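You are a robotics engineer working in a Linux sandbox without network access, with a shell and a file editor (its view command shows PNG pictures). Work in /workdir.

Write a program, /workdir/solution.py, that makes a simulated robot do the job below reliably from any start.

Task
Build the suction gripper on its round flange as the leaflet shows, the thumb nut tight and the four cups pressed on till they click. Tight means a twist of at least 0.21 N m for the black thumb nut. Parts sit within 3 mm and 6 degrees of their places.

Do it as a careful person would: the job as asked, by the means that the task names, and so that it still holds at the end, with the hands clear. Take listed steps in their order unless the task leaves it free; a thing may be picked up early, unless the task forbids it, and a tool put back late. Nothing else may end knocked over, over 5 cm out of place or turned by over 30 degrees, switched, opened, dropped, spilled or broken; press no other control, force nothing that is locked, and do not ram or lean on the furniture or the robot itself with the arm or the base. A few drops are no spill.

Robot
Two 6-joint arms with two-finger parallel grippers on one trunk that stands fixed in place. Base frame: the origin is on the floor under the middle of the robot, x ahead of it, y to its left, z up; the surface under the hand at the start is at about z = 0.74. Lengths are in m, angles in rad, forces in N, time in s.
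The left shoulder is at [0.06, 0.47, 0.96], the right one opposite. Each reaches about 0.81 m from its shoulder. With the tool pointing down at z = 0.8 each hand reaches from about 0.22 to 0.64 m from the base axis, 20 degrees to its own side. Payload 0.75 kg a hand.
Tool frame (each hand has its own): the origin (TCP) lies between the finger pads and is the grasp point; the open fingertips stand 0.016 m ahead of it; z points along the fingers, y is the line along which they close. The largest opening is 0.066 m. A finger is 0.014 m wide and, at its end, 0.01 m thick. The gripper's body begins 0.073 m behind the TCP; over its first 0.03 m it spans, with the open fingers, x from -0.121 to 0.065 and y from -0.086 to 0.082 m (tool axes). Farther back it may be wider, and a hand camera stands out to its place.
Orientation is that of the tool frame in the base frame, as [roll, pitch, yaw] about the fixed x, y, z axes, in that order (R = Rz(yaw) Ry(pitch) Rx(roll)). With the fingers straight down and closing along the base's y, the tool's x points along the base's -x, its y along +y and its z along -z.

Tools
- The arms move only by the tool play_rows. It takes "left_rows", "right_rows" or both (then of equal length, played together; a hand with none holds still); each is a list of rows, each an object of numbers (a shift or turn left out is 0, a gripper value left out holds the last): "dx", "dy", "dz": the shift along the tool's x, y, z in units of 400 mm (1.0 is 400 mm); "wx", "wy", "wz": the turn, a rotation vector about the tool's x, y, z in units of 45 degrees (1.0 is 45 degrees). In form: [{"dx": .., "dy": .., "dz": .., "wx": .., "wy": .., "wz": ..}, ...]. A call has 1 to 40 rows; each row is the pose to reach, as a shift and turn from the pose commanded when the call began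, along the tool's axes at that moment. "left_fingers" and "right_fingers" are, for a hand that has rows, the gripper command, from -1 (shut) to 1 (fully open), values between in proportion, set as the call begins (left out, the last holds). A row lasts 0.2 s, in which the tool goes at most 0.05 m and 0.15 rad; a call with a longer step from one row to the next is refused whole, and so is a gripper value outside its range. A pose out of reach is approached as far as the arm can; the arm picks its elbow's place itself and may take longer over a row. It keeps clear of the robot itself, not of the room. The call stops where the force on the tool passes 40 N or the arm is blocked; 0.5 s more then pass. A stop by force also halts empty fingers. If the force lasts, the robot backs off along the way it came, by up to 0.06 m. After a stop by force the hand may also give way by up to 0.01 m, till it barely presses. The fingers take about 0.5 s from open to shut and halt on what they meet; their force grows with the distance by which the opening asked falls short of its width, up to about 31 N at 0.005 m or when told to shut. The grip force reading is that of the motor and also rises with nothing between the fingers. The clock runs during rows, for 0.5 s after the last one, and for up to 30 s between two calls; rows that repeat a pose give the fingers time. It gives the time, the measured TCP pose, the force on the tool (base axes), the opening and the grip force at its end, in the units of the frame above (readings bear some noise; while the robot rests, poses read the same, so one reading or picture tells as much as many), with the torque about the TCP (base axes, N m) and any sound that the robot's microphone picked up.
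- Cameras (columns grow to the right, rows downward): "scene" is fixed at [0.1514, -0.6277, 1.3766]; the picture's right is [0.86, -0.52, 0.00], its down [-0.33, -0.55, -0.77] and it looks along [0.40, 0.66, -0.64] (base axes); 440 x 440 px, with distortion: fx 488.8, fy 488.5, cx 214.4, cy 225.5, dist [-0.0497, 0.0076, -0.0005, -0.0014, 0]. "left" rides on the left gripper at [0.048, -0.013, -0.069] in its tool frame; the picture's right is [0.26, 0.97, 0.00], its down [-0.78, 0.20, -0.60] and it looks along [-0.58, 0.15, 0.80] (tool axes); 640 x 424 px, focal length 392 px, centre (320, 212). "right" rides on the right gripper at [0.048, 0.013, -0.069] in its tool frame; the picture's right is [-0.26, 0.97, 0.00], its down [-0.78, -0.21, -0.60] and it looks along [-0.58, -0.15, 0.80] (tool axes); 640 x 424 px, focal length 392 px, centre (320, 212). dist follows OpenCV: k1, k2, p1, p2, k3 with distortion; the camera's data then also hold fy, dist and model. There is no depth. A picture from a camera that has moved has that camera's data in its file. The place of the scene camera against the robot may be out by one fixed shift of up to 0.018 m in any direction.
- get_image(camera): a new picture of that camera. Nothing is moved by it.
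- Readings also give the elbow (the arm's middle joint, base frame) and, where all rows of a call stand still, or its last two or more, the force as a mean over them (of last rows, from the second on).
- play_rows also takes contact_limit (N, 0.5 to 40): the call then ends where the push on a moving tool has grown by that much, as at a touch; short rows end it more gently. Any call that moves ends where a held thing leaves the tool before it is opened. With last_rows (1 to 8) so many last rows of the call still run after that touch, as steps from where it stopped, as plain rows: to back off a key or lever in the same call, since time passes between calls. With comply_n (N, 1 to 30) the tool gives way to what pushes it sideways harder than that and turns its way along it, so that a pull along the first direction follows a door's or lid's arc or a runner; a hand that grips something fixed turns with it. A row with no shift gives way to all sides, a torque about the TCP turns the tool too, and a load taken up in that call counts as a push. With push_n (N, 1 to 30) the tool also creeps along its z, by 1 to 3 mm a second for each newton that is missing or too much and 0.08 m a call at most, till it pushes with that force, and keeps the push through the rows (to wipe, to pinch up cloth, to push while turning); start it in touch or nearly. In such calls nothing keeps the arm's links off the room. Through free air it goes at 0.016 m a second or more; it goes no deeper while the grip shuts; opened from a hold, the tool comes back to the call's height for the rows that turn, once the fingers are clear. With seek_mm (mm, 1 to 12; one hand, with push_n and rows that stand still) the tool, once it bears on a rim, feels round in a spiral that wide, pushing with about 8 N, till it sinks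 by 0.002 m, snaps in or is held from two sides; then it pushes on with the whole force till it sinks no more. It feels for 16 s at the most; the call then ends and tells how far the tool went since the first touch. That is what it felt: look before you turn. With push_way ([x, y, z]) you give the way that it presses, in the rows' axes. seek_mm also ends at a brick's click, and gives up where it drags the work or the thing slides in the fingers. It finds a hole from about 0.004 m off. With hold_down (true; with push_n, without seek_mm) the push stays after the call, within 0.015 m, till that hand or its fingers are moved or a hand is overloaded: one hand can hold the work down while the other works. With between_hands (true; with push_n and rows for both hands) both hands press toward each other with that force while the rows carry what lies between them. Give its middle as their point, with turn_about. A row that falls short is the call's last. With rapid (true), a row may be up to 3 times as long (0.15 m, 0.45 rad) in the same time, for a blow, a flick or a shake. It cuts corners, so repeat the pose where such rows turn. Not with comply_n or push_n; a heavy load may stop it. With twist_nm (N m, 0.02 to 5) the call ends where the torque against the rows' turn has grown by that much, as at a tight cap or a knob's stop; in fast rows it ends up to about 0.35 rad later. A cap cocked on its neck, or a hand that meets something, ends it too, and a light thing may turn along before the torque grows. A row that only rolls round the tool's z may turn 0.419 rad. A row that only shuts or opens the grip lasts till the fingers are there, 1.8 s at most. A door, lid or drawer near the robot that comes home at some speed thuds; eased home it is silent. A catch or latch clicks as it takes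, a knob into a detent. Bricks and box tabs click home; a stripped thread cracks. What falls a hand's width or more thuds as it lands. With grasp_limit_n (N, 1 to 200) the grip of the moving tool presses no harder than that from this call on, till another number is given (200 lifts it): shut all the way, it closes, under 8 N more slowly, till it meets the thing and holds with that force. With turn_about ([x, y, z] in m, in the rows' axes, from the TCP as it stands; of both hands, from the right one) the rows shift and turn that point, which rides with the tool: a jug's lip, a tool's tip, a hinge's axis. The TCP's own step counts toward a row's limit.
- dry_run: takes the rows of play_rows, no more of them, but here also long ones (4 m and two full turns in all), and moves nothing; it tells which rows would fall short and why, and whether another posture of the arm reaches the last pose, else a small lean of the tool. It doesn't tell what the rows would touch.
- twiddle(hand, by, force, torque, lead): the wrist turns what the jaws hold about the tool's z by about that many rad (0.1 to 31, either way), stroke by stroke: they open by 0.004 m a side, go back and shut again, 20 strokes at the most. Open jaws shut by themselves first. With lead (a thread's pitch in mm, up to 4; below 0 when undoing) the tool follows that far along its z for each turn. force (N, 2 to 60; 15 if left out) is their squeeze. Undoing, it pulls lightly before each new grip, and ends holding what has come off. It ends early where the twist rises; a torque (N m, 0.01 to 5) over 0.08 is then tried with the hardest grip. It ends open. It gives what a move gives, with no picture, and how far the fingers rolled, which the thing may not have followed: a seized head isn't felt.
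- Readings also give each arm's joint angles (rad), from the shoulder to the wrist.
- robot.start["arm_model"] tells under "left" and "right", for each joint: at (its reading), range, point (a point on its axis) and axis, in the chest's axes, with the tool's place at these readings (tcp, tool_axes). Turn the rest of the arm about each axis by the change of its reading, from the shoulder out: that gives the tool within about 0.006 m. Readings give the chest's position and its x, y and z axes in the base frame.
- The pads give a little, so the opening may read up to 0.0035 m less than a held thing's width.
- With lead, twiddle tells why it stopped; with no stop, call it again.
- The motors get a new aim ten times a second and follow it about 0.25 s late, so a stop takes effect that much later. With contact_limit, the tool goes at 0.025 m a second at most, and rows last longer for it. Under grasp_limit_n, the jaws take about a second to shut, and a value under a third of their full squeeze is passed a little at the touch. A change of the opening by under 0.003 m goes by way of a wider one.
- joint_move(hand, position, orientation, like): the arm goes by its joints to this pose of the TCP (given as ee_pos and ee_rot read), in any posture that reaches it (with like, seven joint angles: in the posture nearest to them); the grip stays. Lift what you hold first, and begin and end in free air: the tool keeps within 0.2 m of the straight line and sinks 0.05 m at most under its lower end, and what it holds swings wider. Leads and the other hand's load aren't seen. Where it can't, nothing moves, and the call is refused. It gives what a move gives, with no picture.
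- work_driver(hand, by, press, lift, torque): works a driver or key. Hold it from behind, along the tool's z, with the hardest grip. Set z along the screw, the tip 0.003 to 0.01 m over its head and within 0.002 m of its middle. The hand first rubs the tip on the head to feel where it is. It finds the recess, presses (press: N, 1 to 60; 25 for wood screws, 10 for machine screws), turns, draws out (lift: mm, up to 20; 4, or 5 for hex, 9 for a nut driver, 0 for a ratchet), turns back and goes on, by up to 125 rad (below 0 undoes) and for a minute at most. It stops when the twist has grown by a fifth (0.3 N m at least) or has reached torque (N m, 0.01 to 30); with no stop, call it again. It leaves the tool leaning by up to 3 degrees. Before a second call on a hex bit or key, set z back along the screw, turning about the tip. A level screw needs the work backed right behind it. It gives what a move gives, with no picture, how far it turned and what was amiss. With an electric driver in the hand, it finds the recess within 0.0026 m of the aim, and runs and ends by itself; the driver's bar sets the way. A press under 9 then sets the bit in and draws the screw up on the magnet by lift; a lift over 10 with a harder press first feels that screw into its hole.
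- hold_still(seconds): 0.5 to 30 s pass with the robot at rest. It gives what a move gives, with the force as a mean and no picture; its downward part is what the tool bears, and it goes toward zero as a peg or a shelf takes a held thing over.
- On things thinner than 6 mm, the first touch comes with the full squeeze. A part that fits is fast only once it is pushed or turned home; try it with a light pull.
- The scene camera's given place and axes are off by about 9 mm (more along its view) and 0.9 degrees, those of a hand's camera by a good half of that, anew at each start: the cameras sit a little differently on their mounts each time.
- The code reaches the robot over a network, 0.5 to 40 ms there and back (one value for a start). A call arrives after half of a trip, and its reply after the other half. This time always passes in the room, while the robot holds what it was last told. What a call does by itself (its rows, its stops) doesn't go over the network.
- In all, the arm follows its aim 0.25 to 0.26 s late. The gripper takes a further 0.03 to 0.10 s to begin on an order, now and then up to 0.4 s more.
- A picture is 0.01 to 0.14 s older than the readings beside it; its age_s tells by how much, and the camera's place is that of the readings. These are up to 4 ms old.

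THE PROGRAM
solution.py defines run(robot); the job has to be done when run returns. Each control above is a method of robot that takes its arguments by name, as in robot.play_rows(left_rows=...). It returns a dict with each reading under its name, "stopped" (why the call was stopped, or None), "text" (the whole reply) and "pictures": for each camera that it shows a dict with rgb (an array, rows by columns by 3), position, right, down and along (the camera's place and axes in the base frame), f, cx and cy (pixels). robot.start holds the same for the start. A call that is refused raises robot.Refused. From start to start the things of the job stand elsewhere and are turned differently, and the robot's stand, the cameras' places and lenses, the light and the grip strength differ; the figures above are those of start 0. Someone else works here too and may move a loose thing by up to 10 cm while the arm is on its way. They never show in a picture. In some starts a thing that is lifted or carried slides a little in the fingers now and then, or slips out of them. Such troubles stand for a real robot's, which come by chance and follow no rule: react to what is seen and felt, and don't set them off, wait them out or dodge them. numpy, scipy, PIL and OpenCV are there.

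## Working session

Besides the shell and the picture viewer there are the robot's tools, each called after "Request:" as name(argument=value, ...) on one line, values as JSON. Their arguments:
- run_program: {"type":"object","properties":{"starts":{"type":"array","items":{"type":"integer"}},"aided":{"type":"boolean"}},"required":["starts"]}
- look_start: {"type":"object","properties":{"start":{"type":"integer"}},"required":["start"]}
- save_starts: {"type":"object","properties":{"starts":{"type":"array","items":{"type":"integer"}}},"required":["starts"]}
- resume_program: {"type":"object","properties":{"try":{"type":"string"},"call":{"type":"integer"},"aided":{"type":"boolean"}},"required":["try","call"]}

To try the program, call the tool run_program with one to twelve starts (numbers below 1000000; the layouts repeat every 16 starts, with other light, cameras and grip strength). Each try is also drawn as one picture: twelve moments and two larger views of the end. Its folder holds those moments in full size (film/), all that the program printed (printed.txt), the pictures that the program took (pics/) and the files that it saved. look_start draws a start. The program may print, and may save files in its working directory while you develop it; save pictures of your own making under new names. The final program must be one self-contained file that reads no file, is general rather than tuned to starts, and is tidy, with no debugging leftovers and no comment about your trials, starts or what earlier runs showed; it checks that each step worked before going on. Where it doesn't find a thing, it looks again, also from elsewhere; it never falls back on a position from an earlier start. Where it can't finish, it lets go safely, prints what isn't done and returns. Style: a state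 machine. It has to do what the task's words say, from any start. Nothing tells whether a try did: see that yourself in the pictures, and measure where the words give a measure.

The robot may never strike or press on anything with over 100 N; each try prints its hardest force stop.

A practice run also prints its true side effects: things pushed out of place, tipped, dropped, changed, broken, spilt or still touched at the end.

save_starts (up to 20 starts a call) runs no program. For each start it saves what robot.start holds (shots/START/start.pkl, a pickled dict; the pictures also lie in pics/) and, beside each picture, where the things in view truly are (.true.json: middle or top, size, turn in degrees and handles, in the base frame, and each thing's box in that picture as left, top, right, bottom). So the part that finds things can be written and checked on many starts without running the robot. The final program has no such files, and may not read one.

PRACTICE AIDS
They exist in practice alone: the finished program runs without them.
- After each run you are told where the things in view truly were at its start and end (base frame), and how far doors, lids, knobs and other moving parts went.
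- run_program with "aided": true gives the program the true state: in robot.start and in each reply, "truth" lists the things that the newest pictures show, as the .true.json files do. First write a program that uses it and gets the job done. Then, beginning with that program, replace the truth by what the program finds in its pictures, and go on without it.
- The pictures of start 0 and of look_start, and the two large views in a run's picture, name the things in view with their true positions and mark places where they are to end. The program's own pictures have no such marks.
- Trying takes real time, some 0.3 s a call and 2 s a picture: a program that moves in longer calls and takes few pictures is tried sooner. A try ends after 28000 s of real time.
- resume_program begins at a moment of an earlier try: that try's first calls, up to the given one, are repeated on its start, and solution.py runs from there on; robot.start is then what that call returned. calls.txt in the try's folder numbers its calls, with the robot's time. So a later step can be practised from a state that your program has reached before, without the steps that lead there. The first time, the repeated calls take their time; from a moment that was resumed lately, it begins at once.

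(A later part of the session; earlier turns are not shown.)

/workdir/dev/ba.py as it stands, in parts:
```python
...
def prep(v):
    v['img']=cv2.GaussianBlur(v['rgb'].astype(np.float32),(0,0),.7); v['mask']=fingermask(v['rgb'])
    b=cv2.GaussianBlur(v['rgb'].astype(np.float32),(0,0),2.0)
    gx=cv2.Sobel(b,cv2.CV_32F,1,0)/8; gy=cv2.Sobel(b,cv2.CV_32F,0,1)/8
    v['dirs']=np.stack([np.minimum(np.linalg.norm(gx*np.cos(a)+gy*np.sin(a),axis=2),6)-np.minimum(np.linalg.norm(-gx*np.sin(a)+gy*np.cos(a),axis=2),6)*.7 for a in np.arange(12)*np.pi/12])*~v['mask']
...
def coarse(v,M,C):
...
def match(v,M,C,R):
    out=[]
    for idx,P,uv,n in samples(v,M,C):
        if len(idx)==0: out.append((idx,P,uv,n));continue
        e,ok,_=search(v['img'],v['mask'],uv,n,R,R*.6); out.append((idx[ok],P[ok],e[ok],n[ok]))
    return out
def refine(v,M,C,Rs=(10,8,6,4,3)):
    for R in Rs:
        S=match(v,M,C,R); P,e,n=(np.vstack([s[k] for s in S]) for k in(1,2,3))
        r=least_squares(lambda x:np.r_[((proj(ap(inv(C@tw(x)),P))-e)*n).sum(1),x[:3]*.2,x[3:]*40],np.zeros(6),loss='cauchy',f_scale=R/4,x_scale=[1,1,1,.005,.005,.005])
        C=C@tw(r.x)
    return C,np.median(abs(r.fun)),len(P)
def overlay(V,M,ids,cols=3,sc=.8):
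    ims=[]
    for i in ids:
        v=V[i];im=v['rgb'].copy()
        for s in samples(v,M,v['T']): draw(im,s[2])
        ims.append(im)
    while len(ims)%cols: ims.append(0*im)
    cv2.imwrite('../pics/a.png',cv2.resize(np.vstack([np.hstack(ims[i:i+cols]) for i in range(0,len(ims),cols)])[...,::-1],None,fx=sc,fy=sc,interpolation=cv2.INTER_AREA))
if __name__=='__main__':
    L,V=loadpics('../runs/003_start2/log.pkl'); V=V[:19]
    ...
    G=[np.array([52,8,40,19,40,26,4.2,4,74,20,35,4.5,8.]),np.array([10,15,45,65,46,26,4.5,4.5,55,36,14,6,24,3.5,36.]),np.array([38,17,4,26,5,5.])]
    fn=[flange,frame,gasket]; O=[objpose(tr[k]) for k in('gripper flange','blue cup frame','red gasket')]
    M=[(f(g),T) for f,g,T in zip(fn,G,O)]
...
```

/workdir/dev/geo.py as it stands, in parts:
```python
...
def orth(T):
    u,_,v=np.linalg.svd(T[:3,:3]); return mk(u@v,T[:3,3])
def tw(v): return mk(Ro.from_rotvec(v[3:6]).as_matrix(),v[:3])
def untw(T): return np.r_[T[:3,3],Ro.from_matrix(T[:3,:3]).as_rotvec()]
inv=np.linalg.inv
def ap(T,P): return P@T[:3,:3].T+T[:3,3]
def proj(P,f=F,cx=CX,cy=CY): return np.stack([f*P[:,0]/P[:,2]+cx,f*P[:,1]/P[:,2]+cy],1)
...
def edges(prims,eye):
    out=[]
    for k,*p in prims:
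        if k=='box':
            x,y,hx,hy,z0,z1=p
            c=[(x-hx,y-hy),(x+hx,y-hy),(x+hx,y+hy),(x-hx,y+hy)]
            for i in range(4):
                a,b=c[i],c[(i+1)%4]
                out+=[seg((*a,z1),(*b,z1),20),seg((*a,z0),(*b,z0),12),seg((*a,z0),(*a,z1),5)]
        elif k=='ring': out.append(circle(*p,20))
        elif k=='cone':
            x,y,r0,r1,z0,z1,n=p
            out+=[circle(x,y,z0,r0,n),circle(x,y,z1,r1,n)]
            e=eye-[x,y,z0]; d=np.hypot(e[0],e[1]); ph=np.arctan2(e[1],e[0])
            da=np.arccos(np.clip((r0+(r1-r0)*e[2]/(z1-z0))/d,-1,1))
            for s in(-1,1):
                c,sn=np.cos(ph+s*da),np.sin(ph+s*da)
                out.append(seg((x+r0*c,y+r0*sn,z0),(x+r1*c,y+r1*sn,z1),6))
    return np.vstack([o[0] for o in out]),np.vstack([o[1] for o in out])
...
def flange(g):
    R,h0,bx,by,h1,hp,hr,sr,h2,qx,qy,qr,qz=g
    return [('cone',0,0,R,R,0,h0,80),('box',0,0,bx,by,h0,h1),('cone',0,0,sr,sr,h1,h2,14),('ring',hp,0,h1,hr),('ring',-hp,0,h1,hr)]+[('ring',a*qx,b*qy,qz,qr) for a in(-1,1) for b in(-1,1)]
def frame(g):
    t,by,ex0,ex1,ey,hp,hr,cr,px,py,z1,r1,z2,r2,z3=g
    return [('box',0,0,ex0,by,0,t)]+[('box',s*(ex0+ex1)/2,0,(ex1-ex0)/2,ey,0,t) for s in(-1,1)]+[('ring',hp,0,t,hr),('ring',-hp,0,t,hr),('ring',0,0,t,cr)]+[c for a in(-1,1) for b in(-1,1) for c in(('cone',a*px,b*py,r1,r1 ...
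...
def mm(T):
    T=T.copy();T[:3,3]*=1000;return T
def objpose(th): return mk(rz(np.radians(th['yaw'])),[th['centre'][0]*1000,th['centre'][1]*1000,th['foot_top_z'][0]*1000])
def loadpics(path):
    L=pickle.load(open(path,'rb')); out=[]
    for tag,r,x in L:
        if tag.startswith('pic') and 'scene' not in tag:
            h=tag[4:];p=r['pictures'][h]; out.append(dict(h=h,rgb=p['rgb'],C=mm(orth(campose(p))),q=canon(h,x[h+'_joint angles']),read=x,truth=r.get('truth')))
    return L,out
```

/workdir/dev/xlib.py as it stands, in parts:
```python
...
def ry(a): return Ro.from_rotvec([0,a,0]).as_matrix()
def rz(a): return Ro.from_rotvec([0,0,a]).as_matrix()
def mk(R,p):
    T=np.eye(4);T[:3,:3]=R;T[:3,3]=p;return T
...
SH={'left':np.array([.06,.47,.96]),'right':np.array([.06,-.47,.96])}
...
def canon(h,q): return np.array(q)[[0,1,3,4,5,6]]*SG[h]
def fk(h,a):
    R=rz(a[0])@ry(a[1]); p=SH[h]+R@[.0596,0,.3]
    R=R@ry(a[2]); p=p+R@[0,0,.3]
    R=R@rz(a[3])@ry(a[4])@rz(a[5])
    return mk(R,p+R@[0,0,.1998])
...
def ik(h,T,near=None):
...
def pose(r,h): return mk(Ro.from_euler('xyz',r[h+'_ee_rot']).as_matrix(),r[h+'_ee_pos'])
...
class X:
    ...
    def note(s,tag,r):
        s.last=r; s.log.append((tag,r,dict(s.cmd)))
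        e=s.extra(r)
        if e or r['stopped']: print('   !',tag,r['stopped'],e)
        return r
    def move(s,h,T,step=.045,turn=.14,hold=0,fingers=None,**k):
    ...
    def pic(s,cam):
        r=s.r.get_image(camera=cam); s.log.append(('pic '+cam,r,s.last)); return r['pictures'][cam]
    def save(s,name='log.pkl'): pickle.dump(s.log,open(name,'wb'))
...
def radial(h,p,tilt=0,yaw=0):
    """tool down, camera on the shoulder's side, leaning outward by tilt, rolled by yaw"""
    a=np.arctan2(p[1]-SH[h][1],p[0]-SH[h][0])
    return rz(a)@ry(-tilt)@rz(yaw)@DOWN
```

View /workdir/pics/a.png

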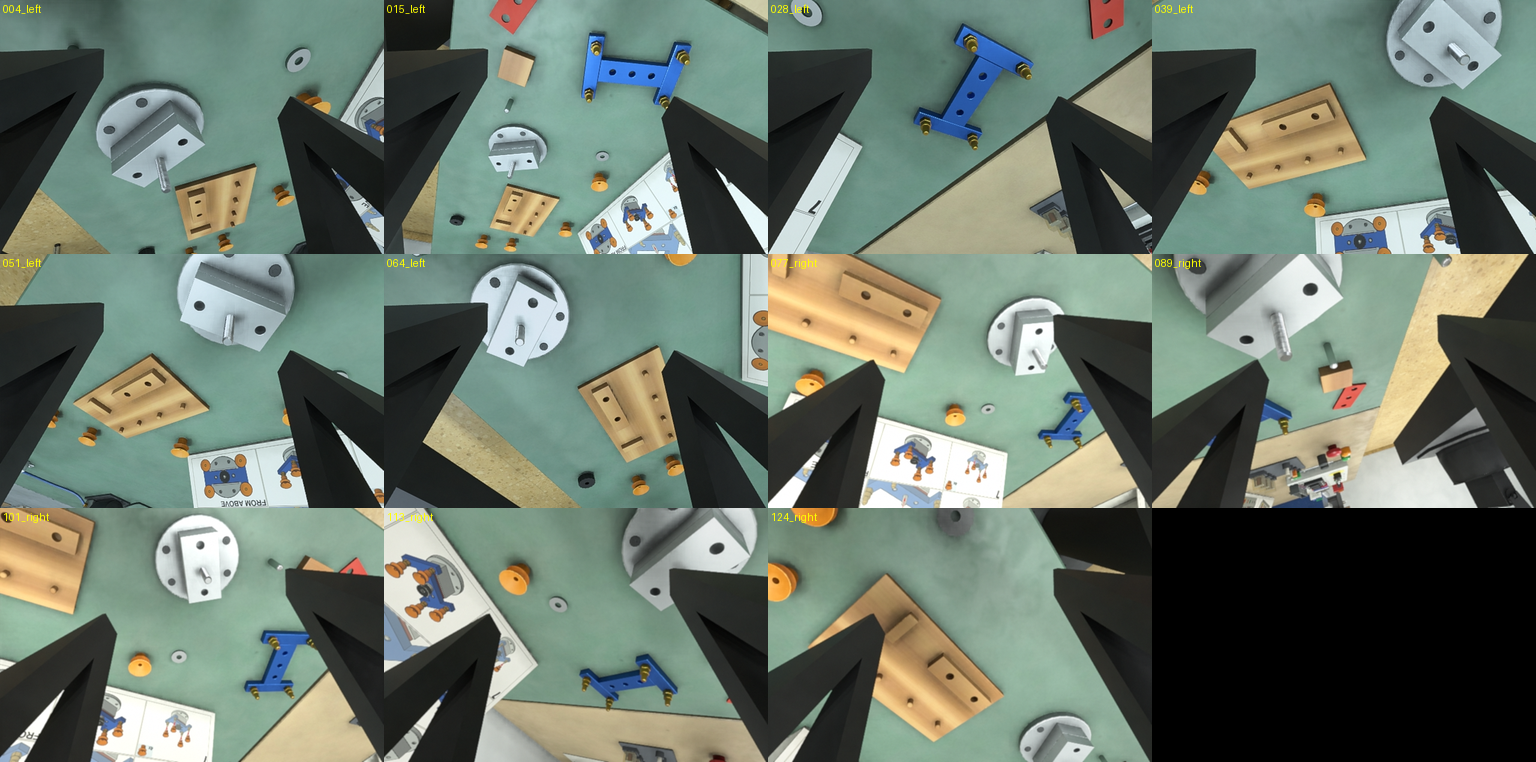

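```bash
cd /workdir/dev; export OMP_NUM_THREADS=1 OPENBLAS_NUM_THREADS=1; cat > t2.py <<'E'
from ba import *
L,V=loadpics('../runs/004_start2/log.pkl')
tr={t['name']:t for t in L[0][1]['truth']}
M=[(flange([52,9,38.5,20,41,27,4.3,3.8,74,20.2,36.3,4.9,10]),objpose(tr['gripper flange'])),(frame([10.5,16,45,65,46,27,4.8,4.8,55,35,14,6,24.5,3.5,36]),objpose(tr['blue cup frame'])),([('box',0,0,100,60,0,8)],objpose(tr['wooden parts board']))]
ims=[]
for i,z in((15,18),(15,8),(30,18),(25,18)):
    v=V[i];prep(v); v['T'],e,n=refine(v,M,coarse(v,M,v['C'])); print(e,n)
    X,Y=np.meshgrid(np.arange(-110,110,.3),np.arange(70,-70,-.3))
    uv=proj(ap(inv(v['T'])@M[2][1],np.stack([X.ravel(),Y.ravel(),0*X.ravel()+z],1))).astype(np.float32).reshape(*X.shape,2)
    im=cv2.remap(v['rgb'],uv[...,0],uv[...,1],cv2.INTER_CUBIC)
    for x in range(-100,101,20):
        cv2.line(im,(int((x+110)/.3),0),(int((x+110)/.3),999),(0,0,255),1); cv2.putText(im,str(x),(int((x+110)/.3),12),0,.4,(255,255,0))
    for y in range(-60,61,20):
        cv2.line(im,(0,int((70-y)/.3)),(999,int((70-y)/.3)),(0,0,255),1); cv2.putText(im,str(y),(0,int((70-y)/.3)),0,.4,(255,255,0))
    ims.append(im)
cv2.imwrite('../pics/a.png',np.vstack([np.hstack(ims[:2]),np.hstack(ims[2:])])[...,::-1])
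E
python3 t2.py
```

```text
0.2856900316525968 381
0.2856900316525968 381
0.3727062550515098 846
0.3395877057376552 429
```

View /workdir/pics/a.png

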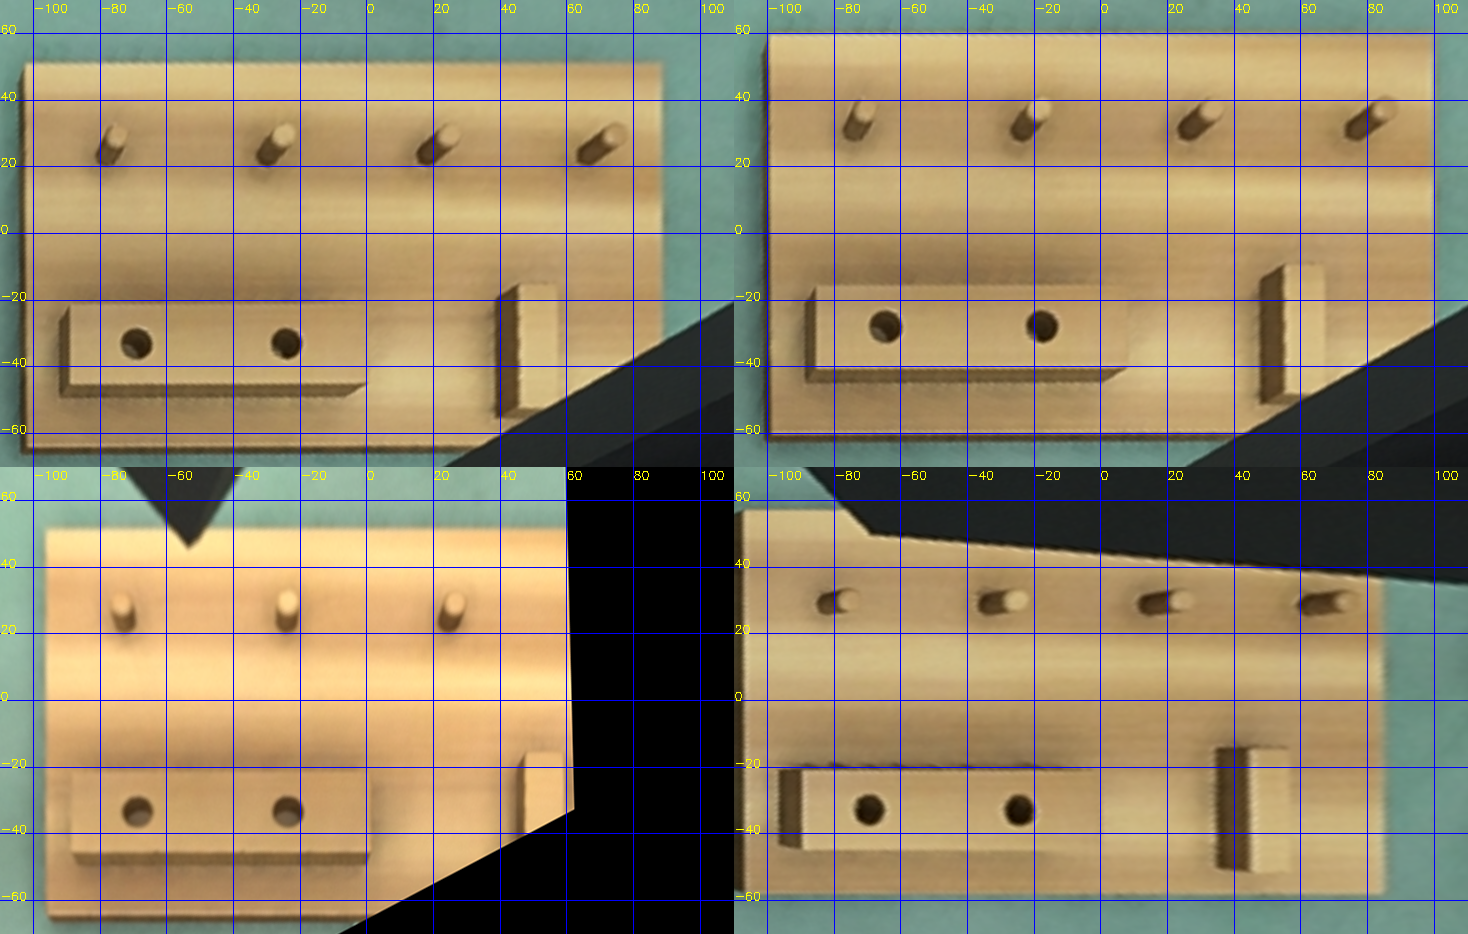

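```bash
cd /workdir/dev; export OMP_NUM_THREADS=1 OPENBLAS_NUM_THREADS=1; cat > ba2.py <<'E'
from ba import *
import sys
def board(g):
    t,h,x0,x1,y0,y1,a,b,hy,hr,u0,u1,v0,v1=g
    return [('box',0,0,100,60,0,t),('box',(x0+x1)/2,(y0+y1)/2,(x1-x0)/2,(y1-y0)/2,t,h),('ring',a,hy,h,hr),('ring',b,hy,h,hr),('box',(u0+u1)/2,(v0+v1)/2,(u1-u0)/2,(v1-v0)/2,t,h)]+[('cone',x,30,3.5,3.5,t,h,6) for x in(-75,-25,25,75)]
def cup(g):
    rn,zn,rb,zb,rw,zw,rl,zl=g
    return [('cone',0,0,rn,rn,0,zn,16),('cone',0,0,rn+.01,rb,zn,zb,24),('cone',0,0,rb,rw,zb,zw,2),('cone',0,0,rw,rl,zw,zl,32)]
def disc(g): return [('cone',0,0,g[0],g[0],0,g[1],28),('ring',0,0,g[1],g[2])]
def pin(g): return [('cone',0,0,g[0],g[0],0,g[1],10)]
def block(g): return [('box',0,0,g[0],g[1],0,g[2])]
G=dict(flange=[52,9,38.5,20,41,27,4.3,3.8,74,20.2,36.3,4.9,10],frame=[10.5,16,45,65,46,27,4.8,4.8,55,35,14,6,24.5,3.5,36],gasket=[38,17,4,27,5,5],board=[8,18,-90,0,-45,-21,-69,-24,-33,4.6,45,57,-52,-15],cup=[8,11,14.5,15,9,19,16.5,27],washer=[12,4,4.6],nut=[15.7,15,4.2],pin=[4,30],block=[22,20,14])
FN=dict(flange=flange,frame=frame,gasket=gasket,board=board,cup=cup,washer=disc,nut=disc,pin=pin,block=block)
def kind(n):
    for k,w in(('flange','flange'),('frame','frame'),('gasket','gasket'),('board','board'),('cup','suction cup'),('washer','washer'),('nut','thumb nut'),('pin','dowel'),('block','rest block')):
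        if w in n: return k
def jcam(Pc,n):
    z=Pc[:,2:]; g=F/z*np.c_[n,-(n*Pc[:,:2]).sum(1)/z[:,0]]
    return np.c_[-g,np.cross(g,Pc)/100],g
if __name__=='__main__':
    run=sys.argv[1]; free=len(sys.argv)>2
    try: G=pickle.load(open('G.pkl','rb'))
    except Exception: pass
    G={k:np.array(v,float) for k,v in G.items()}
    L,V=loadpics(f'../runs/{run}/log.pkl')
    obs=[[kind(t['name']),objpose(t)] for t in L[0][1]['truth'] if kind(t['name'])]
    O0=[o[1].copy() for o in obs]
    mod=lambda:[(FN[k](G[k]),T) for k,T in obs]
    M=mod()
    for v in V:
        prep(v); v['T'],e,n=refine(v,M,coarse(v,M,v['C']),(8,5,3)); del v['dirs']
    gi={};n0=0
    for k in G: gi[k]=n0; n0+=len(G[k])
    oi=n0; n0+=3*len(obs); ii=n0; n0+=8; n=n0+6*len(V); intr={'left':np.zeros(4),'right':np.zeros(4)}
    for R in(4,3,3,2.5,2,2):
        H=np.eye(n)*.01; b=np.zeros(n); allr=[]
        H[:oi,:oi]+=np.eye(oi)*(1 if free else 1e9)
        for j,o in enumerate(obs):
            d=untw(inv(O0[j])@o[1])[[0,1,5]]*[1,1,100]; s=slice(oi+3*j,oi+3*j+3); H[s,s]+=np.eye(3)*50; b[s]+=50*d
        H[ii:n0,ii:n0]+=np.eye(8)*1e9
        Hi={h:[np.zeros((4,4)),np.zeros(4)] for h in intr}
        for k,v in enumerate(V):
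            S=match(v,M,v['T'],R); rr=[]; v['H']=np.zeros((6,6)); JJ=[];WW=[]
            for j,(idx,P,e,nn) in enumerate(S):
                if len(idx)<6: continue
                kd,T=obs[j]; Tco=inv(v['T'])@T; eye=inv(Tco)[:3,3]; Po=ap(inv(T),P); Pc=ap(Tco,Po)
                r0=((proj(Pc)-e)*nn).sum(1); Jc,g=jcam(Pc,nn); go=g@Tco[:3,:3]
                cols=list(range(n0+6*k,n0+6*k+6))+list(range(oi+3*j,oi+3*j+3)); J=[Jc,go[:,:2],np.cross(Po,go)[:,2:]/100]
                if free:
                    cols+=list(range(gi[kd],gi[kd]+len(G[kd])))
                    J+=[(((edges(FN[kd](G[kd]+d*.01),eye)[0][idx]-Po)/.01)*go).sum(1)[:,None] for d in np.eye(len(G[kd]))]
                J=np.hstack(J); w=1/(1+(r0/(R/4))**2); H[np.ix_(cols,cols)]+=J.T@(J*w[:,None]); b[cols]+=J.T@(w*r0); rr.append(r0); v['H']+=Jc.T@(Jc*w[:,None])
                xy=Pc[:,:2]/Pc[:,2:]; rad=(xy*nn).sum(1); JJ.append(np.c_[Jc,rad,nn,F*rad*(xy**2).sum(1),r0]); WW.append(w)
            if rr:
                JJ=np.vstack(JJ);A=JJ.T@(JJ*np.concatenate(WW)[:,None]); A=A[6:,6:]-A[6:,:6]@np.linalg.solve(A[:6,:6]+np.eye(6)*1e-3,A[:6,6:]); Hi[v['h']][0]+=A[:4,:4];Hi[v['h']][1]+=A[:4,4]
            v['r']=np.concatenate(rr) if rr else np.ones(1); allr.append(v['r'])
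        x=-np.linalg.solve(H,b)
        for k in G: G[k]=G[k]+x[gi[k]:gi[k]+len(G[k])]
        for j,o in enumerate(obs): d=x[oi+3*j:oi+3*j+3]; o[1]=o[1]@tw(np.array([d[0],d[1],0,0,0,d[2]/100]))
        for k,v in enumerate(V): v['T']=v['T']@tw(x[n0+6*k:n0+6*k+6]*[1,1,1,.01,.01,.01])
        M=mod()
    print(R,np.median(abs(np.concatenate(allr))))
    print('intr df,dcx,dcy,k1',{h:-np.linalg.solve(*Hi[h]) for h in Hi})
    if free:
        for k,g in G.items(): print(k,g.round(2).tolist())
        pickle.dump(G,open('G.pkl','wb'))
    print([round(float(np.median(abs(v['r']))),2) for v in V])
    pickle.dump(([{k:v[k] for k in('h','C','T','H','q','read','r')} for v in V],obs),open(f'ba_{run}.pkl','wb'))
    if free: overlay(V,M,(0,5,20,35,40,45),sc=.85)
E
time python3 ba2.py 004_start2 free
```

```text
2 0.30739198624732283
intr df,dcx,dcy,k1 {'left': array([-0.231 , -0.1052, -0.053 ,  0.    ]), 'right': array([-0.4647,  0.204 , -0.387 ,  0.    ])}
flange [51.59, 8.72, 37.94, 19.81, 41.24, 27.03, 4.18, 3.64, 72.97, 20.0, 35.98, 4.84, 10.43]
frame [10.42, 15.9, 44.95, 64.76, 45.64, 27.03, 4.47, 4.45, 54.96, 34.04, 14.0, 6.09, 24.08, 3.71, 34.86]
gasket [37.68, 16.72, 3.08, 26.89, 4.73, 4.71]
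board [7.42, 16.93, -89.99, -0.37, -44.82, -21.0, -70.11, -25.09, -32.91, 4.48, 46.32, 57.55, -51.85, -15.06]
cup [8.35, 11.72, 14.2, 14.76, 7.67, 18.52, 16.66, 26.72]
washer [11.97, 3.53, 4.06]
nut [15.7, 14.9, 3.99]
pin [3.79, 28.51]
block [21.89, 19.67, 12.77]
[0.56, 0.23, 0.22, 0.23, 0.27, 0.27, 0.27, 0.3, 0.25, 0.28, 0.28, 0.2, 0.24, 0.66, 0.42, 0.22, 0.27, 0.2, 0.62, 0.49, 0.26, 0.23, 0.85, 0.26, 0.6, 0.64, 0.21, 0.29, 0.33, 0.26, 0.26, 0.3, 0.32, 0.2, 0.27, 0.26, 0.24, 0.3, 0.33, 0.3, 0.26, 0.28, 0.26, 0.32, 0.28, 0.27, 0.33, 0.35, 0.26, 0.27, 0.29, 0.79]
real	3m11.825s
user	2m46.169s
sys	0m23.976s
```

View /workdir/pics/a.png

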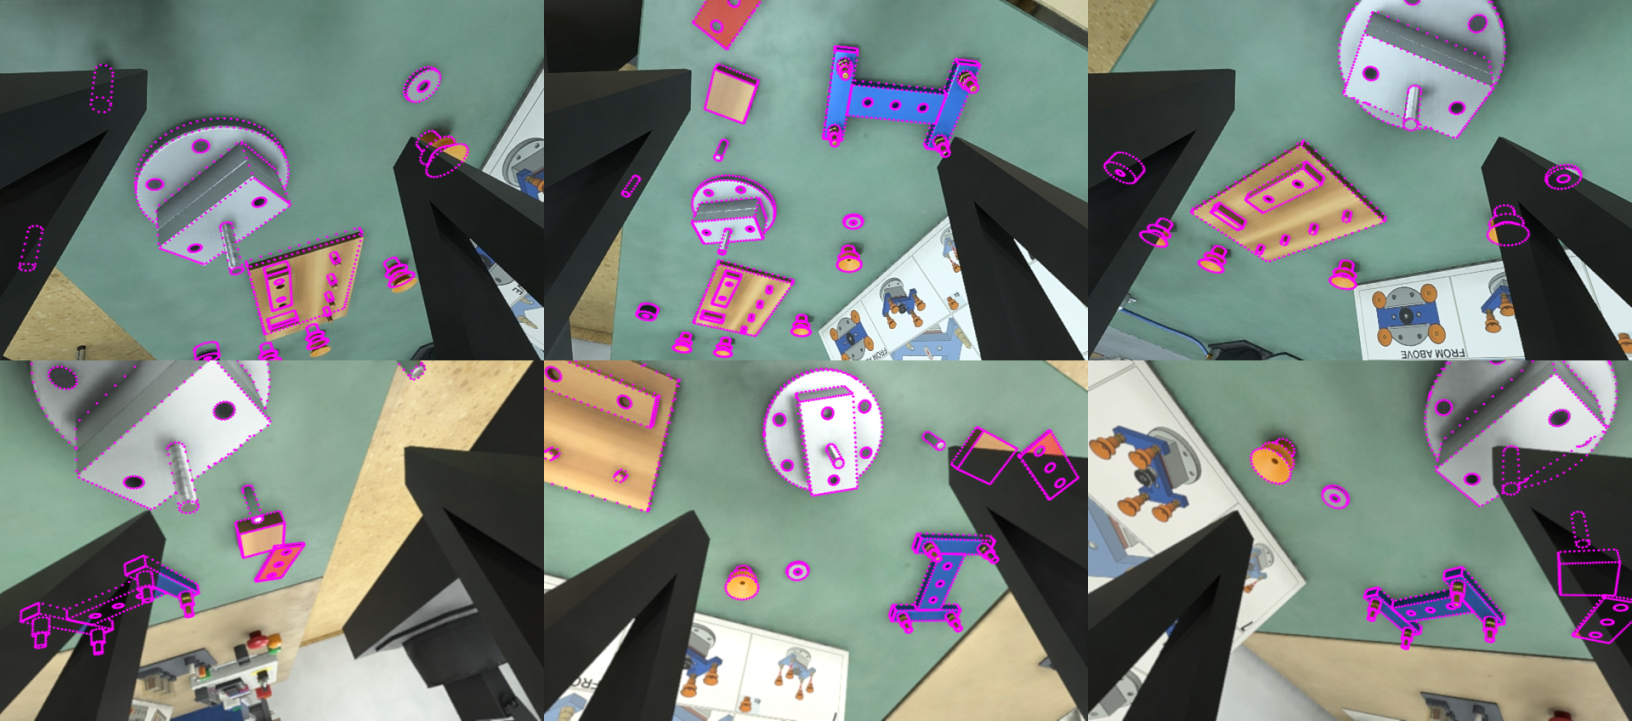

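```bash
cd /workdir/dev; export OMP_NUM_THREADS=1 OPENBLAS_NUM_THREADS=1; python3 - <<'E'
import pickle,numpy as np
G=dict(flange=[51.7,9.6,38,19.9,42,27,4.2,3.7,73.8,20,36,4.85,11.2],frame=[11.3,15.9,45,64.8,45.7,27,4.5,4.5,55,34,14,6.05,24.9,3.7,35.7],gasket=[37.8,16.8,3.9,27,4.75,4.75],board=[8,17.8,-90,-.2,-45,-21,-70,-25,-33,4.5,46,57.7,-52,-15],cup=[8.35,12.5,14.2,15.5,7.7,19.3,16.6,27.4],washer=[12,4,4.1],nut=[15.7,15,4],pin=[3.9,29.3],block=[21.9,19.8,13.8])
pickle.dump(G,open('G.pkl','wb'))
E
sed -i 's/out+=\[seg((\*a,z1),(\*b,z1),20),seg((\*a,z0),(\*b,z0),12),seg((\*a,z0),(\*a,z1),5)\]/out+=[seg((*a,z1),(*b,z1),20),seg((*a,z0),(*a,z1),4)]/' geo.py
(python3 ba2.py 004_start4 > o4.txt; python3 ba2.py 004_start2 > o2.txt) & python3 ba2.py 004_start0 > o0.txt; wait; cat o0.txt o2.txt o4.txt | cut -c1-400
```

```text
2 0.26729878782463773
intr df,dcx,dcy,k1 {'left': array([0.0692, 0.0431, 0.176 , 0.0001]), 'right': array([-0.2084,  0.0567, -0.1346, -0.0004])}
[0.25, 0.25, 0.57, 0.24, 0.21, 0.26, 0.29, 0.28, 0.28, 0.22, 0.24, 0.23, 0.21, 0.24, 0.33, 0.22, 0.26, 0.21, 0.2, 0.2, 0.22, 0.19, 0.25, 0.24, 0.27, 0.22, 0.24, 0.56, 0.35, 0.59, 0.28, 0.27, 0.43, 0.61, 0.25, 0.3, 0.33, 0.23, 0.17, 0.74, 0.21, 0.19, 0.56, 0.51, 0.25, 0.19, 0.34, 0.24, 0.26, 0.29, 0.2, 0.29]
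2 0.31120114027567636
intr df,dcx,dcy,k1 {'left': array([ 0.1897, -0.1453,  0.1142,  0.0003]), 'right': array([-0.5587,  0.2313, -0.3167,  0.0001])}
[0.89, 0.23, 0.21, 0.21, 0.24, 0.26, 0.67, 0.3, 0.24, 0.28, 0.26, 0.19, 0.24, 0.62, 0.37, 0.24, 0.21, 0.22, 0.58, 0.47, 0.22, 0.2, 0.91, 0.25, 0.69, 0.26, 0.23, 0.33, 0.33, 0.25, 0.28, 0.31, 0.34, 0.2, 0.29, 0.26, 0.26, 0.31, 0.37, 0.31, 0.26, 0.29, 0.26, 0.63, 0.31, 0.29, 0.34, 0.36, 0.28, 0.26, 0.36, 0.7]
2 0.3255704864811195
intr df,dcx,dcy,k1 {'left': array([-0.0081, -0.2531, -0.0204, -0.0002]), 'right': array([-0.5442, -0.0096, -0.3347,  0.0007])}
[0.24, 0.27, 0.54, 0.62, 0.23, 0.33, 0.28, 0.49, 0.21, 0.18, 0.21, 0.73, 0.55, 0.6, 0.25, 0.8, 0.17, 0.16, 0.49, 0.67, 0.82, 0.22, 0.59, 0.71, 0.24, 0.21, 0.3, 0.17, 0.32, 0.56, 0.21, 0.25, 0.7, 0.23, 0.33, 0.19, 0.25, 0.73, 0.72, 0.31, 0.51, 0.3, 0.23, 0.25, 0.53, 0.31, 0.29, 0.22, 0.29, 0.3, 0.21, 0.67]
```

```bash
cd /workdir/dev; export OMP_NUM_THREADS=1 OPENBLAS_NUM_THREADS=1; cat > kfit.py <<'E'
from geo import *
import sys
def camnom(h):
    s=1 if h=='left' else -1
    return orth(mk(np.array([[.2562*s,.9666,0],[-.7755,.2055*s,-.597],[-.577,.153*s,.802]]).T,[47.9,-12.9*s,-69.5 if s>0 else -68.8]))
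def chain(h,a):
    R0=rz(a[0]); R1=R0@ry(a[1]); p0=SH[h]; p2=p0+R1@[.0596,0,.3]; R2=R1@ry(a[2]); p4=p2+R2@[0,0,.3]
    R3=R2@rz(a[3]); R4=R3@ry(a[4]); R5=R4@rz(a[5])
    return [(p0,R0[:,2]),(p0,R1[:,1]),(p2,R2[:,1]),(p4,R2[:,2]),(p4,R4[:,1]),(p4,R4[:,2])],mk(R5,p4+R5@[0,0,.1998])
def load(run,h):
    V,obs=pickle.load(open(f'ba_{run}.pkl','rb'))
    return [v for v in V if v['h']==h]
if __name__=='__main__':
  for run in('004_start0','004_start2','004_start4'):
    for h in('left','right'):
        V=load(run,h)
        X=[inv(mm(fk(h,v['q'])))@v['C'] for v in V]
        V=[v for v in V if np.median(abs(v['r']))<.45 and len(v['r'])>250]
        # per-picture error as joint offsets, with the mount fitted
        def res(x,full=False):
            out=[]
            for v in V:
                T=mm(fk(h,v['q']+x[:6]/100))@camnom(h)@tw(x[6:12]*[1,1,1,.01,.01,.01])
                d=untw(inv(v['T'])@T)*[1,1,1,100,100,100]
                Cv=np.linalg.inv(v['H'])*2+np.diag([1,1,1,.1,.1,.1]); out.append(d if full else np.linalg.solve(np.linalg.cholesky(Cv),d))
            return np.array(out) if full else np.r_[np.concatenate(out),x/10]
        r=least_squares(res,np.zeros(12)); d=res(r.x,True)
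        print(run,h,len(V),'dq deg',np.degrees(r.x[:6]/100).round(2),'mount',r.x[6:9].round(1),np.degrees(r.x[9:]/100).round(2),'rms mm',d.std(0)[:3].round(1),'deg',np.degrees(d.std(0)[3:]/100).round(2))
        if run=='004_start2':
            print(np.mean([untw(inv(camnom(h))@x) for x in X],0))
            for v in V[:0]:
                Tt=v['T']@inv(camnom(h)@tw(r.x[6:12]*[1,1,1,.01,.01,.01])); Tt[:3,3]/=1000
                print(v['q'].round(2),np.degrees(ik(h,Tt)-v['q']).round(2))
E
python3 kfit.py
```

```text
004_start0 left 25 dq deg [-1.23  0.56 -0.73  3.72  0.73 -0.81] mount [-2.6 -2.1 -8.1] [-0.14  0.32  0.14] rms mm [0.9 0.8 0.5] deg [0.11 0.1  0.07]
004_start0 right 20 dq deg [-0.15 -0.84  1.31  1.9  -2.74 -0.88] mount [ -2.7  -4.3 -12.6] [ 0.25  0.04 -0.1 ] rms mm [2.5 1.9 1.1] deg [0.33 0.41 0.16]
004_start2 left 19 dq deg [ 0.12  0.54 -0.65  0.88  1.52  0.91] mount [ 0.2  0.8 12.7] [-0.13 -1.15  0.21] rms mm [0.9 1.  1. ] deg [0.12 0.14 0.08]
[-0.112   0.3531 -0.2854 -0.0014 -0.0004 -0.001 ]
004_start2 right 24 dq deg [-0.96  0.68 -1.19  0.66  3.15 -2.68] mount [-3.9 -1.4  9.2] [ 0.04  1.15 -1.12] rms mm [1.1 1.3 1.1] deg [0.23 0.16 0.13]
[-0.1951  0.0965  0.2196  0.0003 -0.0006  0.0003]
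004_start4 left 14 dq deg [-1.02  1.38 -1.38  4.01  1.53  0.35] mount [-1.1  8.3  5.7] [-0.32 -0.66  0.34] rms mm [1.5 0.9 0.9] deg [0.1  0.19 0.16]
004_start4 right 19 dq deg [-1.77 -0.57  0.73  5.03 -0.57 -0.57] mount [ 1.3 -0.9 -1.1] [-0.58  1.11 -0.36] rms mm [0.7 0.9 0.5] deg [0.08 0.1  0.06]
```

```bash
cd /workdir; cat > solution.py <<'E'
import sys; sys.path.insert(0,'/workdir/dev')
from xlib import *
def run(robot):
    x=X(robot); rng=np.random.default_rng(1)
    park={'left':mk(radial('left',(.33,.3)),(.33,.30,.95)),'right':mk(radial('right',(.33,-.42)),(.40,-.40,.95))}
    for h in('right','left'):
        x.move(h,park[h])
        for f in(1,.33,-.33,-1):
            x.move(h,park[h],hold=3,fingers=f); x.pic(h); print(h,f,x.last[h+'_gripper_width'],x.last[h+'_grip_force'])
        x.move(h,park[h],hold=3,fingers=1)
    h='left'
    p=(.36,.05,.90); T=mk(radial(h,p),p)
    x.move(h,T,hold=2)
    def rep(tag):
        a=ik(h,x.cmd[h]); print(tag,x.last['t'],((pose(x.last,h)[:3,3]-T[:3,3])*1000).round(1),((a-canon(h,x.last[h+'_joint angles']))*1000).round(0),x.last[h+'_ft_force'])
    rep('arr')
    for i in range(4): x.note('hold',robot.hold_still(seconds=1)); rep('hold')
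    for d in [(0,0,-1),(0,0,1),(1,0,0),(-1,0,0)]:
        for k in range(6):
            x.move(h,mk(T[:3,:3],x.cmd[h][:3,3]+np.array(d)*.001),hold=1); rep(str(((x.cmd[h][:3,3]-T[:3,3])*1000).round(0)))
    x.save()
E
```

```text
(no output)
```

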